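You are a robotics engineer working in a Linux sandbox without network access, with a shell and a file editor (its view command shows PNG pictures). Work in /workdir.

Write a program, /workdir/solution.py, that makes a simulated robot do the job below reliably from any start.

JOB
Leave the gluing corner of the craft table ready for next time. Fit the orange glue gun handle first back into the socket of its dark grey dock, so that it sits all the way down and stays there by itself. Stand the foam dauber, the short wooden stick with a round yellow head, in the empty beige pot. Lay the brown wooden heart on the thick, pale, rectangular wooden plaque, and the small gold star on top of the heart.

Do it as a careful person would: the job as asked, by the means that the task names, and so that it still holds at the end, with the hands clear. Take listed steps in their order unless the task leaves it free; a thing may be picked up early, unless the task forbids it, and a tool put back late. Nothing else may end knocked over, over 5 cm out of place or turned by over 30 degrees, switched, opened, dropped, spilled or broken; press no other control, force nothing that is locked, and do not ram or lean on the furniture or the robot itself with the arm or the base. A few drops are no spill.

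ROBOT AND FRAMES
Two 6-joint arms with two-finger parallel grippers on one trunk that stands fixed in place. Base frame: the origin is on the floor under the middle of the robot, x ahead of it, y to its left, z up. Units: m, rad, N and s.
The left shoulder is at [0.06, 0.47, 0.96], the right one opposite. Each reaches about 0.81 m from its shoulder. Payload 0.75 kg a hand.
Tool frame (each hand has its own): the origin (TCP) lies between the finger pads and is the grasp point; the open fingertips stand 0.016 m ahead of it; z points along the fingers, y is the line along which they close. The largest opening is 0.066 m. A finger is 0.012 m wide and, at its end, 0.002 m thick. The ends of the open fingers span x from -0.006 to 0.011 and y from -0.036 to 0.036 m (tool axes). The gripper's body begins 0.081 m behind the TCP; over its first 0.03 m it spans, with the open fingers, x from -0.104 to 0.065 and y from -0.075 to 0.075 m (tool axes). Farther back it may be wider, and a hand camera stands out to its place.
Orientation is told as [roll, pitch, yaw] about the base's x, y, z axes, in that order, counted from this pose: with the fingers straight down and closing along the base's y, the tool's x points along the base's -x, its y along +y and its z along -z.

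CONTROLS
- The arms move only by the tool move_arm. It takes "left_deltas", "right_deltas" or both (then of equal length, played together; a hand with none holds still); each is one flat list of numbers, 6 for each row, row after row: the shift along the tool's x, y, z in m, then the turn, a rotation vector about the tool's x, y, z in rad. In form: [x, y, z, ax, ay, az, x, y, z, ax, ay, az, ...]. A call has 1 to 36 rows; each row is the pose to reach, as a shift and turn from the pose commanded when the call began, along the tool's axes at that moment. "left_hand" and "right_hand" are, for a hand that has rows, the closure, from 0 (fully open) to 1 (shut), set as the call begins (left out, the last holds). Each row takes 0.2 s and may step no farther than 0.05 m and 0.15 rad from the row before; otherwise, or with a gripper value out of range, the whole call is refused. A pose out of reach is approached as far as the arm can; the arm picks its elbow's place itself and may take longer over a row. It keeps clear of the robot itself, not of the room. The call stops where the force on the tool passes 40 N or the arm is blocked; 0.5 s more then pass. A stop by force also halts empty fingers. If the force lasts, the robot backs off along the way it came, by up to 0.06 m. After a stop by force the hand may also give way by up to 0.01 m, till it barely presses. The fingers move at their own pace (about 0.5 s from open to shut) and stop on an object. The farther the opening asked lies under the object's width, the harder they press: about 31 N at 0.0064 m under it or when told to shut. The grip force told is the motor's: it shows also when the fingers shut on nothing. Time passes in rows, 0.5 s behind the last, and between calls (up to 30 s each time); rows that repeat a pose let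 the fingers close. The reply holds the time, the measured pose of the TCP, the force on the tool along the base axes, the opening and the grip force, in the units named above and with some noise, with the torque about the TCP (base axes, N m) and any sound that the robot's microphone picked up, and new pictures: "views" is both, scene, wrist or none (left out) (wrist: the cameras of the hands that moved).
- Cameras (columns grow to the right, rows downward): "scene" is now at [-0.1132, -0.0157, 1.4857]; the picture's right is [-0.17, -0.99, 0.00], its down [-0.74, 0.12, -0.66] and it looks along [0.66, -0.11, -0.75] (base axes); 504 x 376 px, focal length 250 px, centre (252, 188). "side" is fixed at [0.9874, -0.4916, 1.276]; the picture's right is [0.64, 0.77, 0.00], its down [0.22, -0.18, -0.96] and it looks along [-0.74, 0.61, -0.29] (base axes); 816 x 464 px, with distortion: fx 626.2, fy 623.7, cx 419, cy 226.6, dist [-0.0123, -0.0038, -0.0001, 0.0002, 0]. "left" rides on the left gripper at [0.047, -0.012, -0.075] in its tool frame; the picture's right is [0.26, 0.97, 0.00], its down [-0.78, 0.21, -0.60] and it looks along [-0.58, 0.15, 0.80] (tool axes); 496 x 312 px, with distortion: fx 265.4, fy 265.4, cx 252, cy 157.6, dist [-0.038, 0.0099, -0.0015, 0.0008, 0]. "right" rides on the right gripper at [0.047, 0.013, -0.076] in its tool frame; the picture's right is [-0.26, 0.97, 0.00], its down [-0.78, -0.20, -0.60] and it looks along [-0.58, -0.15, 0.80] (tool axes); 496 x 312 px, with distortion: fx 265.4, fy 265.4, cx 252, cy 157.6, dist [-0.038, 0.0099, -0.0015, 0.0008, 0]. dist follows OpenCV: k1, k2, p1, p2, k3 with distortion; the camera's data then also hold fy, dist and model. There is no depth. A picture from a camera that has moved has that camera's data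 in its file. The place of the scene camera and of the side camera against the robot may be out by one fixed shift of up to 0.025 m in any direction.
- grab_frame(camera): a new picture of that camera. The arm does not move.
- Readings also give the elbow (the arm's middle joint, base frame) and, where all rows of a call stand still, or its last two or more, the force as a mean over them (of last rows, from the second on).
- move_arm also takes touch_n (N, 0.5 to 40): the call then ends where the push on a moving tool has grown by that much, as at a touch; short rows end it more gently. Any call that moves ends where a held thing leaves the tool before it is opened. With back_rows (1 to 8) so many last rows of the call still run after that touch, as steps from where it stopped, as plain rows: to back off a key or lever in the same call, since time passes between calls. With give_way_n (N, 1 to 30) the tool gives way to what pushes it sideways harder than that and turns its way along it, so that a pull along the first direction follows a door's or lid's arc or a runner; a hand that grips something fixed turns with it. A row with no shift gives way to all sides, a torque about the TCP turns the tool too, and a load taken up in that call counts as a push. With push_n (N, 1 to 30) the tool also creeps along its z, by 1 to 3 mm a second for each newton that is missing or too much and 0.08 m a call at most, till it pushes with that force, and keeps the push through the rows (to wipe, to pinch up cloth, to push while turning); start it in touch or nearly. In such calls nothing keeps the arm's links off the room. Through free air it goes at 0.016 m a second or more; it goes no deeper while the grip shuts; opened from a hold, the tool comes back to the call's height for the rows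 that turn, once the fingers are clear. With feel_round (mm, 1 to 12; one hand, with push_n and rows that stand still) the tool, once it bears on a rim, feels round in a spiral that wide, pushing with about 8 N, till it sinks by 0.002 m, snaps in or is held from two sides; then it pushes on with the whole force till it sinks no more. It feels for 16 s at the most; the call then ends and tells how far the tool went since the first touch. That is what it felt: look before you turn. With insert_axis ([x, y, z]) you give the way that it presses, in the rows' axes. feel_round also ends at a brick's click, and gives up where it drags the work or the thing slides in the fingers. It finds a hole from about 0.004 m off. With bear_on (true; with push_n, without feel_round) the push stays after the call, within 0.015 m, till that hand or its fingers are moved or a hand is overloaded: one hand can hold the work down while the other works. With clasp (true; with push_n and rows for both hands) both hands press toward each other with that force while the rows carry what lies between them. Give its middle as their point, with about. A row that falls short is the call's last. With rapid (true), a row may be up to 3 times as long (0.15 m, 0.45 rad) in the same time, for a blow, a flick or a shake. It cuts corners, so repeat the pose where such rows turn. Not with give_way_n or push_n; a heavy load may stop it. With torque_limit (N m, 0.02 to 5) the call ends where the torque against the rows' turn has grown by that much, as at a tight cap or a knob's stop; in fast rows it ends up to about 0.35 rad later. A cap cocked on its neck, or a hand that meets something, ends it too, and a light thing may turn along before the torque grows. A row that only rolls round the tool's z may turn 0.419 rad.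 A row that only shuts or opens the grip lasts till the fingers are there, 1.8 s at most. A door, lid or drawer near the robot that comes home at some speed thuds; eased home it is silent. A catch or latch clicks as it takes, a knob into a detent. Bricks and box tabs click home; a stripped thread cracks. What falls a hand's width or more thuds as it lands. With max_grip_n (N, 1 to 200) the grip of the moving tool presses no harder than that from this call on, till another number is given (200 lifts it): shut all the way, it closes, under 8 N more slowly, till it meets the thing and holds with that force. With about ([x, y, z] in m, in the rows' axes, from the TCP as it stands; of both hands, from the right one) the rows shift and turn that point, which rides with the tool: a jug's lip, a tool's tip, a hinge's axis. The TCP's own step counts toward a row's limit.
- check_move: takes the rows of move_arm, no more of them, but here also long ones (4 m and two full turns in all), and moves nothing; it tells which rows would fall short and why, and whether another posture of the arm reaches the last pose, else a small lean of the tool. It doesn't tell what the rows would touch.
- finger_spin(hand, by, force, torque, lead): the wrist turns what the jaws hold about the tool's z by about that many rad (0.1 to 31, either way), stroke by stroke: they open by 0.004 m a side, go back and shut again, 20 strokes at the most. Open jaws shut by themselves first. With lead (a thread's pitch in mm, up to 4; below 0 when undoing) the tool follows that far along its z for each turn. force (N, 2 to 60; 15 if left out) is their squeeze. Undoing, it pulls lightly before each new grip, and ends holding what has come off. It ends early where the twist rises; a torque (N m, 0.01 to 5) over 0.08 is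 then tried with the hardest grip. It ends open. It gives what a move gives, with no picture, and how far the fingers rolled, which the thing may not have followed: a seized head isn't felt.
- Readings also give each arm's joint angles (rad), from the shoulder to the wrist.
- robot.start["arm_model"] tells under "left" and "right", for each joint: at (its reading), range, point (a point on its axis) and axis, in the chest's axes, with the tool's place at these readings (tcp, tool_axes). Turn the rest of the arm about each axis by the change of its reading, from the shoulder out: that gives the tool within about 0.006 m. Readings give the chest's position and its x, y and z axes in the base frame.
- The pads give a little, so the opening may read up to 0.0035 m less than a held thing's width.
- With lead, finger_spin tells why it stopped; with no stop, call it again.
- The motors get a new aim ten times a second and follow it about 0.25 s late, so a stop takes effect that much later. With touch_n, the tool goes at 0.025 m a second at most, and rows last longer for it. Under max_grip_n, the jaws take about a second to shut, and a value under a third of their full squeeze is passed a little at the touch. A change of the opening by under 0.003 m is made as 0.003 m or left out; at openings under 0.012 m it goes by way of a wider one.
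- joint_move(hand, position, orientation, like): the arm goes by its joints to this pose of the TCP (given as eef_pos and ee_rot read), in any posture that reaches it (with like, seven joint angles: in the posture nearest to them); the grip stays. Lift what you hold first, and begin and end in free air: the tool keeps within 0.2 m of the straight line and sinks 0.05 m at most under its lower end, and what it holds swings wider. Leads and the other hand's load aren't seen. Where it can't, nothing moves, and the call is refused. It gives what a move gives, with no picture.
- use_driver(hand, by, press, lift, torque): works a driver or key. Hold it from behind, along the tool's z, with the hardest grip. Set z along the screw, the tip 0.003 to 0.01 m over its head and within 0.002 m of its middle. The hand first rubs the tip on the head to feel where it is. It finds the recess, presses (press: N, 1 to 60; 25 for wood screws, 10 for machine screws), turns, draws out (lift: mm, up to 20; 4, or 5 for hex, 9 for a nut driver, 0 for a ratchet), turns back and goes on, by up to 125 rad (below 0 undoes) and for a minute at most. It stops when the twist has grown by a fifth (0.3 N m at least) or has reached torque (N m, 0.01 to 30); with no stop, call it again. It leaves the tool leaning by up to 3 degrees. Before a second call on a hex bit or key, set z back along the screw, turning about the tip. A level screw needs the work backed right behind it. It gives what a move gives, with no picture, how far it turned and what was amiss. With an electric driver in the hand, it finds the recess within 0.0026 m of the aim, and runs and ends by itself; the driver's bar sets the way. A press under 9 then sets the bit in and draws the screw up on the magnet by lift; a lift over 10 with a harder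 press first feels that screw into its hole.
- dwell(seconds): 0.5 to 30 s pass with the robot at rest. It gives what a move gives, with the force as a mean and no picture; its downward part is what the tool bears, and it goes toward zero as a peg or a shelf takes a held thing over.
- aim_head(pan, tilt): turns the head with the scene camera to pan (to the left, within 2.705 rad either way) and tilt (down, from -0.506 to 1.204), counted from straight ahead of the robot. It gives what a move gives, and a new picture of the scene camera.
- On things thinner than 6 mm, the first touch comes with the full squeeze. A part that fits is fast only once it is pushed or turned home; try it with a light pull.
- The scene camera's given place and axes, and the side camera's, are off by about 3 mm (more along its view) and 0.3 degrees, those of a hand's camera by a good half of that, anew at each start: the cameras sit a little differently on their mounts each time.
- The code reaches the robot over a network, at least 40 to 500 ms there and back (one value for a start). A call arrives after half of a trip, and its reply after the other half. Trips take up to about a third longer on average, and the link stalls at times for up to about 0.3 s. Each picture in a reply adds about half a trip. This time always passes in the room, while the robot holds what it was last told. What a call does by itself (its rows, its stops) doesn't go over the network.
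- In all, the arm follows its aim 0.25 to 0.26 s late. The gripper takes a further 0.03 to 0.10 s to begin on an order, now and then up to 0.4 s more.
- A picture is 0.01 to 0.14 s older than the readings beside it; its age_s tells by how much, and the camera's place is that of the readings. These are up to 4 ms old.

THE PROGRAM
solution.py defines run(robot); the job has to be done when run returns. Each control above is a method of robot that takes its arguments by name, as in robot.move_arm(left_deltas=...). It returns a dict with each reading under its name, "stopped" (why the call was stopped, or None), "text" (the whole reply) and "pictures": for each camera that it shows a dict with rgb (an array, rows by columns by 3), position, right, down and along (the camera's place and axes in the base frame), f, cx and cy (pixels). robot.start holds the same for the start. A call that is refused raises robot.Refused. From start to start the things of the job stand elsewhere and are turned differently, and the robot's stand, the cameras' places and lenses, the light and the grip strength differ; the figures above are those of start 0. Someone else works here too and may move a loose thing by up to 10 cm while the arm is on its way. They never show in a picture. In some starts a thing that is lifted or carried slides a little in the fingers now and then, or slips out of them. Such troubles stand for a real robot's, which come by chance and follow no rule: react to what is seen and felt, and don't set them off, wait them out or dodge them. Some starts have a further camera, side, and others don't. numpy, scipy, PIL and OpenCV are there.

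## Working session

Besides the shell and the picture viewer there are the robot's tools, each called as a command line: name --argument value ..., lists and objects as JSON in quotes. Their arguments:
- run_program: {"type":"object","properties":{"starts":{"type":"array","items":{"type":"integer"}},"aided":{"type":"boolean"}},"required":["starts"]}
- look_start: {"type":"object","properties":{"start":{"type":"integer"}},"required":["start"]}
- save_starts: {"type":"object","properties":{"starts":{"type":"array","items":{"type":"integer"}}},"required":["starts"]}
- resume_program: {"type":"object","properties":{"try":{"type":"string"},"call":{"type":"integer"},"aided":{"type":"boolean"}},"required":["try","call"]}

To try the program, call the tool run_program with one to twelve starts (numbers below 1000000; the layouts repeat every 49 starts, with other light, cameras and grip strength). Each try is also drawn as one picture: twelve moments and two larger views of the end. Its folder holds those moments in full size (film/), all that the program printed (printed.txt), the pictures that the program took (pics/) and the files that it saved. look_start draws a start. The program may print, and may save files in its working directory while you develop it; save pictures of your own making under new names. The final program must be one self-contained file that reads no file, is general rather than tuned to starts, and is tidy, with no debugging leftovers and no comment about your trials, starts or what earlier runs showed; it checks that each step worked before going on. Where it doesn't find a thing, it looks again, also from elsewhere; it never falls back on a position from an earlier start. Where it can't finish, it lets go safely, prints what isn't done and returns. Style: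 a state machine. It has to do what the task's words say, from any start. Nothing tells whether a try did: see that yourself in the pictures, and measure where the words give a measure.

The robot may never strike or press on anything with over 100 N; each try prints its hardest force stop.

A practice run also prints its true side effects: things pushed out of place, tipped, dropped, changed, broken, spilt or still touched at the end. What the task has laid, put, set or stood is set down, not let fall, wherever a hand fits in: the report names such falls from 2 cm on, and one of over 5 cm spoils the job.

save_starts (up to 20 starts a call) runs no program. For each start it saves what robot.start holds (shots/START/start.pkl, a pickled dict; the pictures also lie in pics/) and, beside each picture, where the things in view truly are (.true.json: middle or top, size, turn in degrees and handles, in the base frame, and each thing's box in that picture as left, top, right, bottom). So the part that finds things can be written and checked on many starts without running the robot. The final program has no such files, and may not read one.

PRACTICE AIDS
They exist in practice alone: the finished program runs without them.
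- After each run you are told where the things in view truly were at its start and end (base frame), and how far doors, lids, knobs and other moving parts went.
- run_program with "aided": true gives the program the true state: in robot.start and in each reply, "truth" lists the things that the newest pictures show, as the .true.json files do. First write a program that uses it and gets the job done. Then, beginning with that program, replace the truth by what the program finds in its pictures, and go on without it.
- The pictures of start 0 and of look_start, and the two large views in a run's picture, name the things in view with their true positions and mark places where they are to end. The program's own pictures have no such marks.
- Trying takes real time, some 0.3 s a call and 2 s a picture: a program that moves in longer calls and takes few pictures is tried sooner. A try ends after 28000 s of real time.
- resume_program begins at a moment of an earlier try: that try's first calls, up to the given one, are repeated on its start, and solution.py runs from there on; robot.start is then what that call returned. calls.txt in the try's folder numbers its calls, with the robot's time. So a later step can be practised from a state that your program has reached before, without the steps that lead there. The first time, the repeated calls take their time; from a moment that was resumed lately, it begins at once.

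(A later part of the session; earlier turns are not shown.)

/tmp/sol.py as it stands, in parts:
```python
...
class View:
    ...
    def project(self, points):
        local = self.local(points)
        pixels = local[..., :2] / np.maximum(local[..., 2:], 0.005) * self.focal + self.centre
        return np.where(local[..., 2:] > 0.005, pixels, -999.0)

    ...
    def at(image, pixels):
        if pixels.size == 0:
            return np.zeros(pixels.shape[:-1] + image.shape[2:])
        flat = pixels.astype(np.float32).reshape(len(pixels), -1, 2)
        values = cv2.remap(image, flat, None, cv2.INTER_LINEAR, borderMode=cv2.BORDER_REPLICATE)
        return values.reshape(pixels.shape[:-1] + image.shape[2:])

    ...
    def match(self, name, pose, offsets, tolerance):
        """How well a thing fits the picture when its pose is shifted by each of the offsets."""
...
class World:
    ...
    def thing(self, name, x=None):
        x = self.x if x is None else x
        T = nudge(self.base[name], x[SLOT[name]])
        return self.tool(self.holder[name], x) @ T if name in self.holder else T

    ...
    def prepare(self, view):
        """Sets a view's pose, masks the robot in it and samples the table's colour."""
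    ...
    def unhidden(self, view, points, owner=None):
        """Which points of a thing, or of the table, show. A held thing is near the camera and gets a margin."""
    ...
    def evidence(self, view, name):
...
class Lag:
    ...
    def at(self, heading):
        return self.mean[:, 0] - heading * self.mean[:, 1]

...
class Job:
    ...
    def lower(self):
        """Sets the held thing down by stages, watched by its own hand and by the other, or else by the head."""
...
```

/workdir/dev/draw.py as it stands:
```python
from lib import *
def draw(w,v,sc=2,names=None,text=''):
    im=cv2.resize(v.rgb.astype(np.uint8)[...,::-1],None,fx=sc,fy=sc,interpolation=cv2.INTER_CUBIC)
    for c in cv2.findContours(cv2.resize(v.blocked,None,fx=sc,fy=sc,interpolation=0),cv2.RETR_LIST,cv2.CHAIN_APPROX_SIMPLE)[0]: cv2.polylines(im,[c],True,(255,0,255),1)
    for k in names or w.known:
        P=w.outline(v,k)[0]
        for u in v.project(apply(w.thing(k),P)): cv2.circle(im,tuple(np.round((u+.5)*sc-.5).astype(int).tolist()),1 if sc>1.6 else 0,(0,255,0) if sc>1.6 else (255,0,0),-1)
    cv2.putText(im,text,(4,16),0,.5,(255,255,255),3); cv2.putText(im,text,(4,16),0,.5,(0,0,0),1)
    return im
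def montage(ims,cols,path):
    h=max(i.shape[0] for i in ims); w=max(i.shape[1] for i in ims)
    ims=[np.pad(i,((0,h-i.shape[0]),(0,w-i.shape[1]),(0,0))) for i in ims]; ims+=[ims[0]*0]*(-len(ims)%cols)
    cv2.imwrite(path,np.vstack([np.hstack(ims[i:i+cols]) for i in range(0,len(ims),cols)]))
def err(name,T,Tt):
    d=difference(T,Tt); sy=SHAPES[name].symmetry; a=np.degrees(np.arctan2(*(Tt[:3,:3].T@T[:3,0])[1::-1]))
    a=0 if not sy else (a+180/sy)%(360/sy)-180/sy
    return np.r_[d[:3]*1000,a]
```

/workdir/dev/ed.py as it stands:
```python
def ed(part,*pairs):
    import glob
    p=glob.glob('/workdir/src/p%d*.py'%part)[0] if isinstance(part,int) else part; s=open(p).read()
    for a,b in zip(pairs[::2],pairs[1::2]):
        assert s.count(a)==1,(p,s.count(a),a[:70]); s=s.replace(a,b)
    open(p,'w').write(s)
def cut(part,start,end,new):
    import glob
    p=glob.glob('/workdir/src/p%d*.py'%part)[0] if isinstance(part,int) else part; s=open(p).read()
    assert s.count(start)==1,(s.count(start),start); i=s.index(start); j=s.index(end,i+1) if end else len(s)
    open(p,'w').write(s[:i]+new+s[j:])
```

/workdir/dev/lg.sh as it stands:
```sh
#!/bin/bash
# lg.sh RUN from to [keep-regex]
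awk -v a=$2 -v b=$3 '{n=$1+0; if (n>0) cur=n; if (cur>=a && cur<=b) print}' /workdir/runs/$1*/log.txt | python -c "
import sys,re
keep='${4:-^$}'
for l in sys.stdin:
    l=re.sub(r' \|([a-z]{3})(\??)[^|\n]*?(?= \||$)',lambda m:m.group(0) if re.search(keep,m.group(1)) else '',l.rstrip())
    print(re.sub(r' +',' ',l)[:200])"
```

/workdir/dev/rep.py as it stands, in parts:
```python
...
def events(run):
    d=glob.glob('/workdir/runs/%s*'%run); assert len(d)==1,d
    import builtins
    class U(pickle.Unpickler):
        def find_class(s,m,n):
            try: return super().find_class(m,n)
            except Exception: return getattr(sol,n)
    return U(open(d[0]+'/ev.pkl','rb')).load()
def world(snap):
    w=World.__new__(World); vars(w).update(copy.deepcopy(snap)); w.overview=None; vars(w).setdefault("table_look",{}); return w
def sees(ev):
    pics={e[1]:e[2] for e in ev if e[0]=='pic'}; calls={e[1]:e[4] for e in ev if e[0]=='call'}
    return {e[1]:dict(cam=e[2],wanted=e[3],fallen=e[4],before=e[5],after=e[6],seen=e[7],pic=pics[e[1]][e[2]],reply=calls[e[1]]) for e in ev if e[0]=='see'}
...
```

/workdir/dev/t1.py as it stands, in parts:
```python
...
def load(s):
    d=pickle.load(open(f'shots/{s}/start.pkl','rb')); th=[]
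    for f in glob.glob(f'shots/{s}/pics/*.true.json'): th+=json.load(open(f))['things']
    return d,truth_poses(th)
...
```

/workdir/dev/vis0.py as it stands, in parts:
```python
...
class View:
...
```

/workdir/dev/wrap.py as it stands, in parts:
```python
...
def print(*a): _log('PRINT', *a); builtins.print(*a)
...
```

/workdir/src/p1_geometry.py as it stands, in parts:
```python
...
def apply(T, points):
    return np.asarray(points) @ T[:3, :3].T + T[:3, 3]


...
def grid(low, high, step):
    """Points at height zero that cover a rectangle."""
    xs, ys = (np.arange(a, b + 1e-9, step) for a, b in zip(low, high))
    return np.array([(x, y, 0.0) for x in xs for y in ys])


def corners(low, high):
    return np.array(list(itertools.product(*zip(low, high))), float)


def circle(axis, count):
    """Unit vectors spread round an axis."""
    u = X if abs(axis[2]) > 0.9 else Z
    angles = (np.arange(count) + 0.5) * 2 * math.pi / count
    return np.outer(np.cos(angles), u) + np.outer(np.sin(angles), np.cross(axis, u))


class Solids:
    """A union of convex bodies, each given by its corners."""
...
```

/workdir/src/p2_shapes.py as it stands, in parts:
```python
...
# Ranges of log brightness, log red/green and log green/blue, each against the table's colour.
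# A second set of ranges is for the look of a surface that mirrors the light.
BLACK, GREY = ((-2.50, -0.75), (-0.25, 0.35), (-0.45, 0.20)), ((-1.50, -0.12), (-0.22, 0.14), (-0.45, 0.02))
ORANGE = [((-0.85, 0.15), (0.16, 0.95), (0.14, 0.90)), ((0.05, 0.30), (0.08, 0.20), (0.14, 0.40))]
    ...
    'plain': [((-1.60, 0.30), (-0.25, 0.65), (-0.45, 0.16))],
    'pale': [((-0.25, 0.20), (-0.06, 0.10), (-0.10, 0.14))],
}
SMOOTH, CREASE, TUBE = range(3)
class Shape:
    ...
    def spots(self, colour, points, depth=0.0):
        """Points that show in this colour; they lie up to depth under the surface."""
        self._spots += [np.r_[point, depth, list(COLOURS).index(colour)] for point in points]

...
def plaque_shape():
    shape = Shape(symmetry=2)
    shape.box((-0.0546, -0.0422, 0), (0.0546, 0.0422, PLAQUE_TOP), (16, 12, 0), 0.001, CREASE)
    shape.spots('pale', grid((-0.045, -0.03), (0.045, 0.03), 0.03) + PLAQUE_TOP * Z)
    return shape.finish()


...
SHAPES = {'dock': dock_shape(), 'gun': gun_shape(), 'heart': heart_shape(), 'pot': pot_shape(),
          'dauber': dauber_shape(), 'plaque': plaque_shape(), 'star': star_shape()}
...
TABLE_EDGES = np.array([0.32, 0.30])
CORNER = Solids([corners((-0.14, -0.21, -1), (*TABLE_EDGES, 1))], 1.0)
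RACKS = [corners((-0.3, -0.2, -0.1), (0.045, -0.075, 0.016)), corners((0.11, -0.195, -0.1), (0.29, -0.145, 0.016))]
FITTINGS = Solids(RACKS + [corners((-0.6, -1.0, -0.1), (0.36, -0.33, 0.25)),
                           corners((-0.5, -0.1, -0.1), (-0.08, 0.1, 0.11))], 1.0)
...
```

```bash
cd /workdir; ls runs/*/ev.pkl | tail -12; grep -nE "^[A-Z]+ \(|leg|PRINT|HOLD|fingers" runs/021_start26/log.txt | cut -c1-170 | awk -F: '{$1="";print}' | head -120
```

```text
runs/012_start3/ev.pkl
runs/012_start4/ev.pkl
runs/012_start5/ev.pkl
runs/015_start4/ev.pkl
runs/016_start9/ev.pkl
runs/017_start14/ev.pkl
runs/017_start16/ev.pkl
runs/018_start9/ev.pkl
runs/019_start19/ev.pkl
runs/019_start20/ev.pkl
runs/019_start21/ev.pkl
runs/020_start26/ev.pkl
 SURVEY (0s) 
 PLAN (56s) 
 SEARCH (56s) 
 PLAN (112s) 
   leg gun right relay to [ 490. -130.  860.] z-axis [0. 0. 1.] tilt 46 at [-28.4   1.9 121.2] roll -36 q [0.46, 0.63, 1.1, 0.37, 0.68, -1.49]
 REACH (114s) gun
 GRIP (139s) gun
    35 fingers right -> 36.9 force 33.3 ([0.625, -0.101, 0.928], 175.0, 0)
 CARRY (145s) gun
 LOWER (149s) gun
    41 HOLD 0.67 -> 0.79 d1.6,1.7 2.2s
    44 HOLD 0.76 -> 0.76 d0.0,0.0 0.0s
    47 HOLD 0.72 -> 0.72 d0.0,0.0 0.0s
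 RELEASE (187s) gun
    50 fingers right -> 65.7 force 0.2 ([0.478, -0.125, 0.928], -142.0, 0)
 PLAN (198s) gun
   leg gun right relay to [540. -80. 860.] z-axis [0. 0. 1.] tilt 31 at [ 23.5   0.3 119.4] roll -24 q [0.86, 0.46, 1.29, -0.48, 1.1, -1.15]
 REACH (202s) gun
 GRIP (238s) gun
    67 fingers right -> 36.9 force 31.6 ([0.481, -0.123, 0.929], -143.0, 3)
 CARRY (245s) gun
 LOWER (250s) gun
    72 HOLD 0.67 -> 0.67 d0.0,0.0 1.6s
    75 HOLD 0.72 -> 0.72 d0.0,0.0 1.7s
    78 HOLD 0.68 -> 0.68 d0.0,0.0 1.7s
 RELEASE (292s) gun
    81 fingers right -> 66.0 force 0.0 ([0.526, -0.079, 0.928], -106.0, 0)
 PLAN (305s) gun
   leg gun left  tilt 72 at [ 40.9  -1.4 121.8] roll -24 q [-1.04, 0.75, 1.15, 1.49, 0.59, -2.13]
 REACH (305s) gun
 GRIP (338s) gun
    97 fingers left -> 37.2 force 32.7 ([0.526, -0.08, 0.929], -106.0, 0)
 CARRY (346s) gun
 LOWER (351s) gun
   102 HOLD 0.66 -> 0.66 d0.0,0.0 3.7s
   105 HOLD 0.70 -> 0.70 d0.0,0.0 1.9s
   109 HOLD 0.73 -> 0.73 d0.0,0.0 0.0s
 PRINT LOWER  the gun has caught on the rim
 RECOVER (404s) gun
 CARRY (409s) gun
 LOWER (419s) gun
   118 HOLD 0.71 -> 0.71 d0.0,0.0 3.1s
   122 HOLD 0.69 -> 0.69 d0.0,0.0 3.0s
   125 HOLD 0.68 -> 0.68 d0.0,0.0 2.6s
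 RELEASE (489s) gun
   129 fingers left -> 66.0 force 0.2 ([0.664, 0.052, 0.944], -92.0, 0)
 PLAN (508s) gun
   leg dauber left  tilt 40 at [-0.4  1.5 94.5] roll -0 q [-0.68, 0.57, 1.24, -0.51, 0.77, 0.82]
 REACH (510s) dauber
 GRIP (548s) dauber
   146 fingers left -> 14.4 force 33.6 ([0.487, 0.027, 0.91], -99.0, 0)
 CARRY (556s) dauber
 LOWER (561s) dauber
   151 HOLD 0.57 -> 0.62 d0.8,2.9 2.6s
   154 HOLD 0.67 -> 0.67 d0.0,0.0 1.4s
   158 HOLD 0.70 -> 0.75 d0.5,0.2 1.4s
 RELEASE (627s) dauber
   164 fingers left -> 34.5 force 0.1 ([0.433, 0.121, 0.914], -107.0, 0)
 PLAN (641s) dauber
   leg heart right  tilt 15 at [11.4 -1.2 19.1] roll 0 q [0.78, 0.67, 1.2, 0.02, 1.01, -0.07]
 REACH (641s) heart
 GRIP (668s) heart
   180 fingers right -> 64.5 force 19.8 ([0.454, -0.053, 0.865], -77.0, 0)
 CARRY (675s) heart
   182 HOLD 0.74 -> 0.74 d0.0,0.0 0.0s
 LOWER (681s) heart
   186 HOLD 0.91 -> 0.91 d0.0,0.0 0.0s
   189 HOLD 0.94 -> 0.94 d0.0,0.0 0.0s
   193 HOLD 0.92 -> 0.92 d0.0,0.0 0.0s
 CARRY (722s) heart
 SEARCH (722s) heart
 CARRY (730s) heart
   197 HOLD 0.97 -> 0.97 d0.0,0.0 0.0s
 LOWER (745s) heart
   201 HOLD 0.90 -> 0.90 d0.0,0.0 0.0s
 CARRY (756s) heart
 SEARCH (756s) heart
 CARRY (782s) heart
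   208 HOLD 0.96 -> 0.96 d0.0,0.0 0.0s
 LOWER (799s) heart
   215 HOLD 0.79 -> 0.79 d0.0,0.0 0.0s
   219 HOLD 0.81 -> 0.81 d0.0,0.0 0.0s
   222 HOLD 0.80 -> 0.80 d0.0,0.0 0.0s
 RELEASE (840s) heart
   225 fingers right -> 66.0 force 0.1 ([0.5, -0.21, 0.879], -97.0, 0)
 PLAN (858s) heart
   leg star right  tilt 25 at [-1.3  0.4 18. ] roll 0 q [0.35, 0.75, 1.09, 0.17, 0.89, -0.39]
 REACH (859s) star
 PLAN (885s) star
 SEARCH (885s) star
 PLAN (890s) star
   leg star right  tilt 20 at [-6.5 -2.1 15.6] roll -0 q [0.49, 0.81, 0.97, 0.21, 1.08, 2.5]
 REACH (891s) star
 GRIP (917s) star
   251 fingers right -> 27.6 force 33.1 ([0.572, -0.147, 0.862], -174.0, 0)
 CARRY (927s) star
   253 HOLD 0.76 -> 0.76 d0.0,0.0 0.0s
 LOWER (935s) star
   257 HOLD 0.72 -> 0.72 d0.0,0.0 1.6s
   260 HOLD 0.64 -> 0.74 d2.6,3.2 1.4s
   263 HOLD 0.81 -> 0.81 d0.0,0.0 0.0s
 RELEASE (989s) star
   267 fingers right -> 43.2 force 0.1 ([0.5, -0.208, 0.886], -171.0, 0)
 PLAN (1003s) star
 INSPECT (1003s) star
 FINISH (1016s) star
 PRINT The gluing corner is ready.
```

```bash
cd /workdir; dev/lg.sh 021_start26 98 130 'gun|doc'; echo; dev/lg.sh 021_start26 184 226 'hea|pla'
```

```text
 98 t256 l to [ 503.3 -66. 1007.8] err [ 0.2 0.9 -13.1] 1.3deg F [ 1 -1 -11] w 37.2
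CARRY (346s) gun
 99 t260 l to [ 638.1 57.1 1039.5] err [-0.1 2.5 -5.9] 0.9deg F [-18 18 -5] w 37.2
LOWER (351s) gun
 100 t265 r to [ 577.2 -122.7 1055.9] err [ 1.3 -2.1 -4.2] 0.4deg F [-17 -12 -6] w 66.0
 101 SEE right 0.2s |DOC 65 70 93 d0.1,0.0 |GUN 52 66 98 d2.9,1.8
 102 SEE left 0.1s |DOC? 0 0 0 d0.1,0.0 |GUN 45 82 49 d0.7,0.2
 102 HOLD 0.66 -> 0.66 d0.0,0.0 3.7s
 103 t273 l to [ 637.1 52.4 1037.6] err [-0.1 -1.4 -2.1] 0.3deg F [-10 10 0] w 37.2
 104 SEE right 0.1s |DOC 61 69 99 d0.1,0.0 |GUN 60 71 98 d0.3,0.4
 105 SEE left 0.1s |DOC? 0 0 0 d0.2,0.0 |GUN 43 83 49 d0.7,1.4
 105 HOLD 0.70 -> 0.70 d0.0,0.0 1.9s
 106 t280 l to [ 637.5 51.4 1032.8] err [ 1.2 -2.2 1.4] 0.6deg F [ 20 -23 -6] w 37.2
 107 t281 l to [ 636.1 53. 1033.1] err [-0.2 -0.5 1.7] 0.3deg F [ 21 -22 -5] w 37.2
 108 SEE right 0.2s |DOC 59 72 98 d0.1,0.0 |GUN 60 79 97 d0.4,0.1
 109 SEE left 0.1s |DOC? 0 0 0 d0.1,0.0 |GUN 42 90 49 d0.2,0.6
 109 HOLD 0.73 -> 0.73 d0.0,0.0 0.0s
 110 t287 l to [ 636.3 53.9 1023.4] err [ 0.2 0.5 -3. ] 0.5deg F [-1 -1 1] w 37.2
 111 t289 l to [ 637.1 53.8 1022.4] err [ 1.1 0.4 11. ] 1.2deg F [ 3 -4 6] w 37.2
PRINT LOWER: the gun has caught on the rim
RECOVER (404s) gun
 112 t292 l to [ 637.8 54.3 1051.1] err [0.7 0.5 6.7] 0.6deg F [ 0 1 -10] w 37.2
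CARRY (409s) gun
 113 t298 r to [ 297. -465.3 1205.3] err [-7.6 4.6 9. ] 2.6deg F [10 2 8] w 66.0
 114 t299 l to [ 636.1 53.8 1043.4] err [-0. 0.4 -1.9] 0.4deg F [0 1 1] w 37.2
LOWER (419s) gun
 116 t307 r to [ 677.8 -150. 1062.2] err [ 1.9 -0.9 3.7] 0.5deg F [-23 -8 -2] w 66.0
 117 SEE right 0.3s |DOC 87 65 98 d0.0,0.1 |GUN 66 78 99 d1.6,1.3
 118 SEE left 0.1s |DOC? 0 0 0 d0.0,0.0 |GUN 43 82 49 d0.1,0.3
 118 HOLD 0.71 -> 0.71 d0.0,0.0 3.1s
 119 t315 l to [ 635.3 53.6 1034.7] err [-0.8 0.4 -4.3] 0.4deg F [-2 4 1] w 37.2
 120 t320 l to [ 635.1 52.3 1035.1] err [-1. -0.9 -3.9] 0.2deg F [ 3 -3 2] w 37.2
 121 SEE right 0.2s |DOC 88 68 98 d0.1,0.0 |GUN 66 77 99 d0.4,0.8
 122 SEE left 0.1s |DOC? 0 0 0 d0.1,0.0 |GUN 41 84 49 d0.3,0.7
 122 HOLD 0.69 -> 0.69 d0.0,0.0 3.0s
 123 t326 l to [ 635.3 51.5 1028.4] err [-0.8 -1.5 -2.4] 0.4deg F [-2 3 2] w 37.2
 124 SEE right 0.1s |DOC 88 65 98 d0.0,0.0 |GUN 66 75 99 d0.4,0.8
 125 SEE left 0.1s |DOC? 0 0 0 d0.0,0.0 |GUN 41 78 49 d0.3,0.9
 125 HOLD 0.68 -> 0.68 d0.0,0.0 2.6s
 126 t333 l to [ 635.5 52.2 1023.6] err [-0.3 -0.7 -2.1] 0.3deg F [ 13 -14 -2] w 37.2
 127 t336 l to [ 635.6 53.5 1013.2] err [-0.3 0.7 2.6] 0.5deg F [ 2 -3 3] w 37.2
 128 t338 l to [636.4 53. 997.5] err [0.5 0.1 2.8] 0.5deg F [ 1 -3 3] w 37.2
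RELEASE (489s) gun
 129 fingers left -> 66.0 force 0.2 ([0.664, 0.052, 0.944], -92.0, 0)
 130 t344 l to [ 615.1 64. 1038.3] err [-0.3 0. 14.9] 1.3deg F [ 17 -16 -2] w 66.0

 184 t477 l to [399.2 -30.2 996.8] err [-0.2 -4.1 -5.2] 0.3deg F [-6 8 0] w 66.0
 185 SEE left 0.2s |HEA 51 83 99 d1.1,2.4 |PLA 83 49 65 d0.2,0.1
 186 SEE right 0.2s |HEA 85 97 99 d0.9,1.1 |PLA 18 77 59 d0.4,0.0
 186 HOLD 0.91 -> 0.91 d0.0,0.0 0.0s
 187 t481 r to [ 501.9 -219.2 910.4] err [0.9 0.6 2.4] 0.4deg F [17 8 0] w 64.5
 188 SEE left 0.1s |HEA 51 90 99 d0.2,0.9 |PLA 78 50 39 d0.1,0.1
 189 SEE right 0.2s |HEA 85 98 99 d0.5,0.8 |PLA 17 78 45 d0.1,0.1
 189 HOLD 0.94 -> 0.94 d0.0,0.0 0.0s
 190 t486 r to [ 500.4 -220.1 896. ] err [-0.3 -0.1 -4. ] 0.4deg F [2 0 6] w 64.5
 191 t489 r to [ 499.8 -220.3 898.9] err [-0.9 -0.3 -1.2] 0.4deg F [ 8 5 -7] w 64.5
 192 SEE left 0.7s |HEA 52 88 99 d0.8,0.6 |PLA 88 60 77 d105.5,83.1
 193 SEE right 0.1s |HEA 85 96 99 d0.4,0.6 |PLA? 0 0 0 d0.1,0.0
 193 HOLD 0.92 -> 0.92 d0.0,0.0 0.0s
 194 t494 r to [ 498.7 -219.7 918.8] err [-0.9 0.9 0.1] 0.3deg F [ 0 0 -10] w 64.5
CARRY (722s) heart
SEARCH (722s) heart
 195 t497 l to [349.1 -80.4 995.9] err [-1.7 0.9 -0. ] 0.4deg F [ 3 -2 6] w 66.0
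 196 SEE left 0.7s |hea 40 73 99 d0.4,0.1 |PLA 99 49 36 d1.2,0.2
CARRY (730s) heart
 197 SEE right 0.1s |HEA 85 96 99 d0.7,0.4
 197 HOLD 0.97 -> 0.97 d0.0,0.0 0.0s
 198 t505 l to [ 299.4 471.8 1198.9] err [-5.2 1.8 3. ] 1.6deg F [11 -1 10] w 66.0
 199 t508 r to [ 401.9 -189.3 916.5] err [0.3 0.1 1.7] 0.4deg F [14 11 -1] w 64.5
LOWER (745s) heart
 200 SEE scene 0.7s |HEA? 12 83 59 d0.0,0.0 |PLA? 78 17 79 d0.0,0.0
 201 SEE right 0.6s |HEA 85 98 87 d0.6,0.3 |PLA 26 42 61 d0.5,0.0
 201 HOLD 0.90 -> 0.90 d0.0,0.0 0.0s
 202 t513 r to [ 400.7 -190.3 920.6] err [-0.8 -0.3 -0.6] 0.3deg F [ 1 0 -10] w 64.5
CARRY (756s) heart
SEARCH (756s) heart
 203 t519 l to [ 321. -30.6 1009.5] err [ 1.1 0.9 -0.5] 0.4deg F [-9 17 -5] w 66.0
 204 SEE left 0.8s |hea 55 75 99 d0.7,0.4 |PLA 75 72 98 d109.7,82.5
 206 t528 l to [ 505. -24.7 1080.3] err [-1.2 -0.7 -3.7] 0.6deg F [-3 3 1] w 66.0
 207 SEE left 0.2s |hea 57 84 97 d0.2,0.0 |PLA 99 87 99 d1.0,0.5
CARRY (782s) heart
 208 SEE right 0.1s |HEA 85 98 92 d0.3,0.3 |pla 36 43 99 d0.0,0.0
 208 HOLD 0.96 -> 0.96 d0.0,0.0 0.0s
 210 t537 l to [ 300.4 473.5 1200.9] err [-4.2 3.5 5. ] 1.7deg F [12 -1 10] w 66.0
 211 t540 r to [ 505.9 -221.1 909.5] err [-0. -0.8 -5.4] 0.8deg F [2 1 5] w 64.5
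LOWER (799s) heart
 213 t547 l to [ 304.8 -153.6 1007. ] err [-1.2 -1.7 5.9] 0.6deg F [-4 21 -2] w 66.0
 214 SEE left 0.2s |HEA 38 92 0 d1.9,1.1 |PLA 78 74 43 d0.3,0.1
 215 SEE right 0.2s |HEA 85 97 99 d1.3,1.7 |PLA 17 76 49 d0.5,0.1
 215 HOLD 0.79 -> 0.79 d0.0,0.0 0.0s
 216 t552 r to [ 506. -219.1 913. ] err [0.3 1. 4.4] 0.6deg F [19 10 -2] w 64.5
 217 t554 r to [ 505.2 -219.1 908.2] err [-0.5 1. -0.3] 0.2deg F [-2 -1 4] w 64.5
 218 SEE left 0.2s |HEA 35 90 1 d0.6,1.4 |PLA 75 68 57 d0.2,0.0
 219 SEE right 0.2s |HEA 85 98 99 d0.7,1.4 |PLA 17 66 49 d0.2,0.1
 219 HOLD 0.81 -> 0.81 d0.0,0.0 0.0s
 220 t558 r to [ 505.4 -221.1 899.8] err [-0.3 -0.8 -0.7] 0.1deg F [3 2 8] w 64.5
 221 SEE left 0.2s |HEA 37 86 5 d0.3,1.8 |PLA 74 66 31 d0.1,0.1
 222 SEE right 0.2s |HEA 85 95 99 d0.5,1.7 |PLA 17 81 49 d0.2,0.0
 222 HOLD 0.80 -> 0.80 d0.0,0.0 0.0s
 223 t562 r to [ 505.1 -221.1 894.1] err [-0.8 -1. -1.3] 0.6deg F [-8 -4 4] w 64.5
 224 t564 r to [ 507.6 -219.9 892.9] err [1.8 0.4 2.2] 0.7deg F [ 5 3 10] w 64.5
RELEASE (840s) heart
 225 fingers right -> 66.0 force 0.1 ([0.5, -0.21, 0.879], -97.0, 0)
 226 t569 r to [ 488.7 -228.8 896.9] err [ 1.4 -0.2 2.2] 0.5deg F [18 9 -2] w 66.0
```

View /workdir/runs/021_start26/film.png

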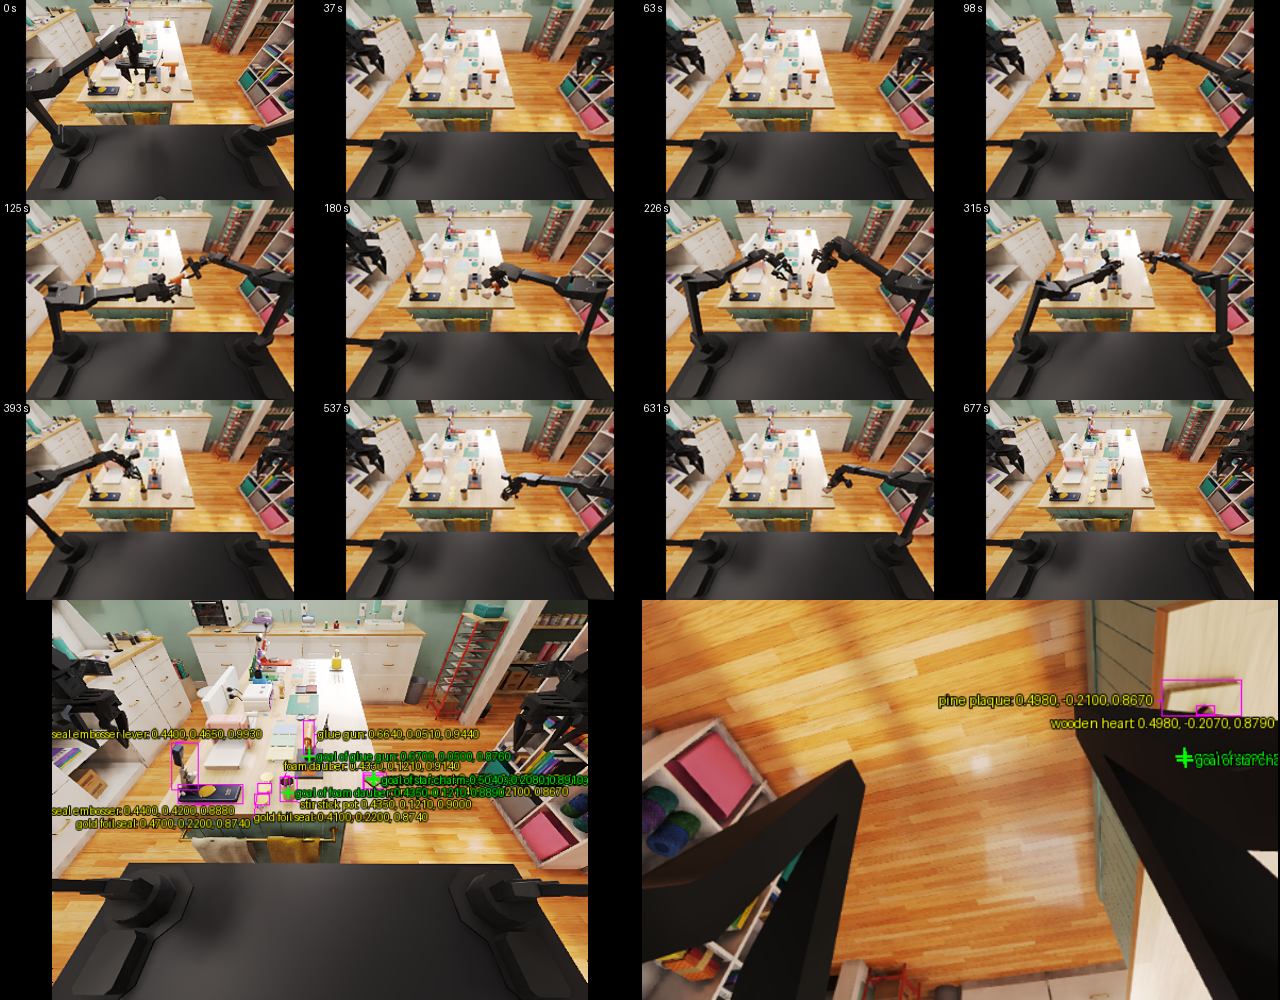

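```bash
cd /workdir; cat > /tmp/pl.py <<'E'
import glob,re,numpy as np,collections
D=collections.defaultdict(list)
for f in sorted(glob.glob('/workdir/runs/0*/log.txt')):
    if f.split('/')[3][:3]<'016': continue
    for l in open(f):
        m=re.match(r'\s*(\d+) SEE (\w+)',l)
        if not m: continue
        for n,q,a,b,c,d in re.findall(r'\|(\w{3})(\??) (\d+) (\d+) (\d+) (d[\d.]+|new)',l):
            D[n.lower(),m.group(2)=='scene'].append((int(a),int(b),int(c)))
            if d!='new' and float(d[1:])>20: print(f.split('/')[3],m.group(1),m.group(2),n,a,b,c,d)
for k,v in sorted(D.items()):
    v=np.array(v); v=v[v[:,0]>75]
    print(k,len(v),'edges',np.percentile(v[:,1],[1,5,10,25,50]).round(),'colour',np.percentile(v[:,2],[1,5,10,25,50]).round())
E
python /tmp/pl.py; cat dev/rep.py; cat dev/lib.py | head -40
```

```text
016_start11 103 left GUN 73 59 0 d103.3
016_start11 142 left GUN 52 61 70 d303.8
016_start13 113 right HEA 63 95 99 d61.7
016_start9 14 right STA 99 78 99 d82.8
017_start14 45 scene HEA 99 80 99 d92.3
017_start15 33 scene STA 99 65 64 d110.4
017_start15 47 left STA 99 51 81 d44.0
017_start16 81 left GUN 86 69 89 d21.6
019_start20 21 right HEA 67 91 99 d81.8
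019_start20 76 right STA 99 88 91 d106.6
019_start21 13 right STA 99 85 99 d127.9
019_start21 47 right STA 63 92 99 d60.9
019_start22 208 left STA 99 53 81 d67.8
020_start11 6 left STA 99 68 78 d430.1
020_start11 27 right GUN 46 93 99 d46.3
020_start11 33 left GUN 86 58 77 d44.3
020_start11 43 left GUN 99 57 83 d196.8
020_start11 110 right GUN 77 60 91 d397.3
020_start11 113 left GUN 81 52 99 d23.9
020_start11 161 scene DAU 99 67 70 d95.3
020_start23 114 left HEA 99 92 97 d94.0
020_start24 80 left GUN 75 68 47 d20.2
020_start24 91 right GUN 72 64 99 d24.4
020_start24 92 left GUN 49 60 99 d55.9
020_start24 94 right GUN 61 62 99 d57.3
020_start24 183 right STA 99 84 99 d61.8
020_start26 6 left DAU 97 73 99 d101.9
020_start9 90 left gun 77 80 72 d27.9
020_start9 168 right GUN 75 58 99 d32.2
020_start9 185 left GUN 63 57 98 d52.0
020_start9 403 right STA 92 92 92 d100.7
021_start26 6 left DAU 99 73 99 d101.4
021_start26 23 right STA 99 59 76 d131.9
021_start26 192 left PLA 88 60 77 d105.5
021_start26 204 left PLA 75 72 98 d109.7
021_start26 238 right STA 68 90 99 d97.1
021_start9 9 right STA 99 77 49 d82.1
('dau', False) 255 edges [14. 40. 50. 64. 73.] colour [ 0. 21. 41. 88. 98.]
('dau', True) 116 edges [59. 71. 74. 82. 86.] colour [19. 26. 42. 70. 90.]
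('doc', False) 194 edges [63. 67. 71. 76. 79.] colour [70. 76. 78. 83. 86.]
('doc', True) 109 edges [73. 75. 77. 82. 85.] colour [86. 87. 88. 90. 96.]
('gun', False) 240 edges [17. 22. 32. 66. 77.] colour [ 0. 37. 54. 80. 93.]
('gun', True) 113 edges [57. 69. 71. 76. 79.] colour [ 0. 55. 71. 80. 85.]
('hea', False) 416 edges [36. 61. 72. 80. 88.] colour [21. 67. 79. 92. 99.]
('hea', True) 74 edges [53. 68. 77. 83. 92.] colour [67. 68. 81. 98. 99.]
('pla', False) 175 edges [42. 47. 50. 56. 63.] colour [ 0. 40. 49. 66. 92.]
('pla', True) 80 edges [40. 54. 59. 70. 76.] colour [66. 75. 84. 93. 99.]
('pot', False) 154 edges [41. 48. 52. 59. 67.] colour [18. 60. 70. 87. 98.]
('pot', True) 113 edges [50. 62. 63. 67. 72.] colour [69. 80. 88. 98. 99.]
('sta', False) 374 edges [18. 25. 32. 69. 77.] colour [ 9. 39. 49. 76. 93.]
('sta', True) 79 edges [44. 46. 52. 60. 75.] colour [ 0. 17. 37. 68. 89.]
# replay helpers
from draw import *
import copy
def events(run):
    d=glob.glob('/workdir/runs/%s*'%run); assert len(d)==1,d
    import builtins
    class U(pickle.Unpickler):
        def find_class(s,m,n):
            try: return super().find_class(m,n)
            except Exception: return getattr(sol,n)
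    return U(open(d[0]+'/ev.pkl','rb')).load()
def world(snap):
    w=World.__new__(World); vars(w).update(copy.deepcopy(snap)); w.overview=None; vars(w).setdefault("table_look",{}); return w
def sees(ev):
    pics={e[1]:e[2] for e in ev if e[0]=='pic'}; calls={e[1]:e[4] for e in ev if e[0]=='call'}
    return {e[1]:dict(cam=e[2],wanted=e[3],fallen=e[4],before=e[5],after=e[6],seen=e[7],pic=pics[e[1]][e[2]],reply=calls[e[1]]) for e in ev if e[0]=='see'}
if __name__=='__main__':
    S=sees(events(sys.argv[1])); ims=[]; mode=os.environ.get('M','after'); sc=float(os.environ.get('S',1.25))
    for n in map(int,sys.argv[2:]):
        s=S[n]; v=View(s['cam'],s['pic'])
        if mode=='redo':
            w=world(s['before']); seen=w.see(v,s['wanted'],s['fallen']); print(n,seen,{k:np.round(w.evidence(v,k),2).tolist() for k in w.known if w.outline(v,k)[2]>.1})
        else: w=world(s[mode])
        w.prepare(v); ims.append(draw(w,v,sc,text='%d %s'%(n,s['cam'])))
    montage(ims,int(os.environ.get('C',2)),'/tmp/v.png')
import sys,pickle,json,glob,os,time,types
sys.dont_write_bytecode=True
def source(upto=9): return ''.join(open(f).read() for f in sorted(glob.glob('/workdir/src/p[1-%d]*.py'%upto)))
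open('/tmp/sol.py','w').write(source()); sys.path.insert(0,'/tmp')
import sol; from sol import *
np.set_printoptions(precision=3,suppress=True,linewidth=200)
NAMES={'gun':'glue gun','dock':'glue dock','dauber':'foam dauber','pot':'stir stick pot','heart':'wooden heart','plaque':'pine plaque','star':'star charm'}
def truth_poses(things):
    T={t['name']:t for t in things}; o={}
    for k,n in NAMES.items():
        if n not in T: continue
        t=T[n]; c=np.array(t.get('centre',t.get('top'))); a=math.radians(t['yaw']); z=t['foot_top_z'][0] if k!='dock' else .86
        if k in('gun','dock'): a-=math.pi/2
        o[k]=shift(np.r_[c[:2],z])@turn(a*Z)@shift({'gun':-.0065*X,'star':-.0015*Y}.get(k,0*X))
    return o
def load(s):
    d=pickle.load(open(f'/workdir/shots/{s}/start.pkl','rb')); th=[]
    for f in glob.glob(f'/workdir/shots/{s}/pics/*.true.json'): th+=json.load(open(f))['things']
    return d,truth_poses(th)
```

```bash
cd /workdir/dev; export PYTHONPATH=.:$PYTHONPATH; ls -la ../runs/*/ev.pkl | awk '{print $5/1e6, $9}' | tail -22; cat > /tmp/pc.py <<'E'
from rep import *
rows=[]
for f in sorted(glob.glob('/workdir/runs/01[2-9]*/ev.pkl')+glob.glob('/workdir/runs/020*/ev.pkl')):
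    run=f.split('/')[3]
    try: S=sees(events(run+'/../'+run)) if 0 else sees(type('U',(pickle.Unpickler,),{'find_class':lambda s,m,n: getattr(sol,n) if hasattr(sol,n) and 'numpy' not in m else pickle.Unpickler.find_class(s,m,n)})(open(f,'rb')).load())
    except Exception as e: print(run,e); continue
    for n,s in S.items():
        w=world(s['after'])
        if 'plaque' not in w.known or s['cam']=='scene': continue
        v=View(s['cam'],s['pic']); w.prepare(v)
        e=w.evidence(v,'plaque')
        if e.share<.5: continue
        sp=apply(w.thing('plaque'),SHAPES['plaque'].spot); sp=sp[w.unhidden(v,sp,'plaque')]
        c=np.log((v.at(v.rgb,v.project(sp))+12)/(v.table_colour+12))
        rows+=[(r,r-g,g-b) for r,g,b in c]
rows=np.array(rows); print(len(rows))
for lo,hi in ((-3,-.9),(-.9,-.6),(-.6,-.4),(-.4,-.25),(-.25,-.1),(-.1,.1),(.1,1)):
    r=rows[(rows[:,0]>lo)&(rows[:,0]<=hi)]
    if len(r): print(lo,hi,len(r),np.percentile(r[:,1],[3,10,50,90,97]),np.percentile(r[:,2],[3,10,50,90,97]))
E
timeout 500 python /tmp/pc.py
```

```text
31.6915 ../runs/006_start0/ev.pkl
7.02961 ../runs/008_start0/ev.pkl
5.7976 ../runs/009_start1/ev.pkl
13.7197 ../runs/009_start7/ev.pkl
10.1895 ../runs/011_start1/ev.pkl
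27.7057 ../runs/011_start7/ev.pkl
7.89113 ../runs/012_start2/ev.pkl
8.59306 ../runs/012_start3/ev.pkl
7.89032 ../runs/012_start4/ev.pkl
7.17297 ../runs/012_start5/ev.pkl
21.3221 ../runs/015_start4/ev.pkl
37.3055 ../runs/016_start9/ev.pkl
33.2246 ../runs/017_start14/ev.pkl
36.9692 ../runs/017_start16/ev.pkl
3.8428 ../runs/018_start9/ev.pkl
28.534 ../runs/019_start19/ev.pkl
30.739 ../runs/019_start20/ev.pkl
24.3378 ../runs/019_start21/ev.pkl
16.6657 ../runs/020_start26/ev.pkl
709
-0.9 -0.6 5 [0.224 0.232 0.266 0.298 0.3  ] [0.108 0.109 0.153 0.216 0.236]
-0.6 -0.4 17 [0.211 0.229 0.268 0.49  0.498] [0.035 0.09  0.212 0.277 0.348]
-0.4 -0.25 13 [0.13  0.139 0.198 0.268 0.329] [0.026 0.074 0.2   0.305 0.313]
-0.25 -0.1 77 [0.029 0.044 0.1   0.168 0.181] [0.081 0.099 0.16  0.243 0.277]
-0.1 0.1 597 [-0.03  -0.022 -0.003  0.045  0.072] [-0.038 -0.016  0.042  0.125  0.166]
```

```bash
cd /workdir/dev; export PYTHONPATH=.:$PYTHONPATH; cat rel.py; python - <<'E'
from rep import *
ev=events('017_start16')
r=[e for e in ev if e[0]=='call'][60][4]
for t in r['truth']:
    if 'gun' in t['name'] or 'dock' in t['name']: print(t)
E
```

```text
# rel.py RUN thing support calls.. : estimated against true offset of thing from support
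from rep import *
ev=events(sys.argv[1]); S=sees(ev); a,b=sys.argv[2:4]
for n in map(int,sys.argv[4:]):
    s=S[n]; w=world(s['after']); T={t['name']:t for t in s['reply']['truth']}; g=T.get(NAMES[a]); E=w.thing(a)
    sup=T.get(NAMES[b]); c=np.array(sup.get('centre',sup.get('top'))) if sup else None
    print(n,s['cam'],'est off',((apply(E,{'gun':(.0065,0,.0685)}.get(a,(0,0,0)))-w.thing(b)[:3,3])*1000).round(1),'yaw %.1f'%(math.atan2(E[1,0],E[0,0])/DEG+90),'zaxis',(E[:2,2]/DEG).round(1),'| true',g and sup and ((np.array(g['centre'])-np.r_[c[:2],.86])*1000).round(),g and (g['yaw'],g.get('tilt')))
{'name': 'glue gun', 'centre': [0.394, 0.184, 0.878], 'size': [0.038, 0.183, 0.137], 'yaw': 144.0, 'tilt': 89, 'foot_top_z': [0.857, 0.898]}
{'name': 'glue dock', 'top': [0.62, 0.1, 0.876], 'size': [0.038, 0.058], 'yaw': -90.0}
{'name': 'glue gun trigger', 'centre': [0.401, 0.21, 0.878], 'handles': [[0.41, 0.209, 0.878]], 'moves': 'turns', 'axis': [-0.02, 0.01, -1.0], 'pivot': [0.382, 0.221, 0.879], 'now': -0.0, 'shut_open': [0.0, 15.0]}
{'name': 'glue gun dock power switch', 'centre': [0.56, 0.141, 0.879], 'handles': [[0.56, 0.141, 0.88]], 'moves': 'slides', 'axis': [0.0, -1.0, 0.0], 'now': 0.0, 'shut_open': [0.0, 0.012]}
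{'name': 'glue gun dock', 'centre': [0.58, 0.1, 0.881], 'size': [0.12, 0.2, 0.042], 'yaw': -90.0, 'tilt': 0, 'foot_top_z': [0.86, 0.902]}
```

```bash
cd /workdir/dev; export PYTHONPATH=.:$PYTHONPATH; python - <<'E'
from ed import *
ed(2,"""    'pale': [((-0.25, 0.20), (-0.06, 0.10), (-0.10, 0.14))],
""","""    'pale': [PALE],
    'pine': [PALE, ((-0.30, -0.05), (0.02, 0.20), (0.04, 0.27)), ((-0.70, -0.25), (0.10, 0.30), (0.05, 0.30))],
""",
"""# A second set of ranges is for the look of a surface that mirrors the light.
""","""# Further sets of ranges are for the look of a surface that mirrors the light or lies in shadow.
PALE = ((-0.25, 0.20), (-0.06, 0.10), (-0.10, 0.14))
""",
"shape.spots('pale', grid(","shape.spots('pine', grid(",
"""CORNER = Solids([corners((-0.14, -0.21, -1), (*TABLE_EDGES, 1))], 1.0)
""","""CORNER = Solids([corners((-0.14, -0.21, -1), (*TABLE_EDGES, 1))], 1.0)
TABLE_RIM = np.array([(TABLE_EDGES[0], -0.21, 0), (*TABLE_EDGES, 0), (-0.14, TABLE_EDGES[1], 0)])
""")
E
python - <<'E'
from rep import *
ev=events('019_start20'); S=sees(ev); ims=[]
for n,s in list(S.items()):
    if n>12 and len(ims)>=4: break
    w=world(s['after']); v=View(s['cam'],s['pic']); w.prepare(v)
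    im=cv2.resize(s['pic']['rgb'] if 0 else v.rgb.astype(np.uint8),None,fx=1.3,fy=1.3)
    P=apply(w.thing('dock'),np.vstack([np.linspace(a,b,40) for a,b in zip(TABLE_RIM,TABLE_RIM[1:])]))
    for p in v.project(P): cv2.circle(im,tuple(int(x) for x in (p+.5)*1.3),1,(0,0,255),-1)
    ims.append(im); print(n,s['cam'])
montage(ims[:4],2,'/tmp/v.png')
E
```

```text
4 scene
6 left
9 right
12 right
```

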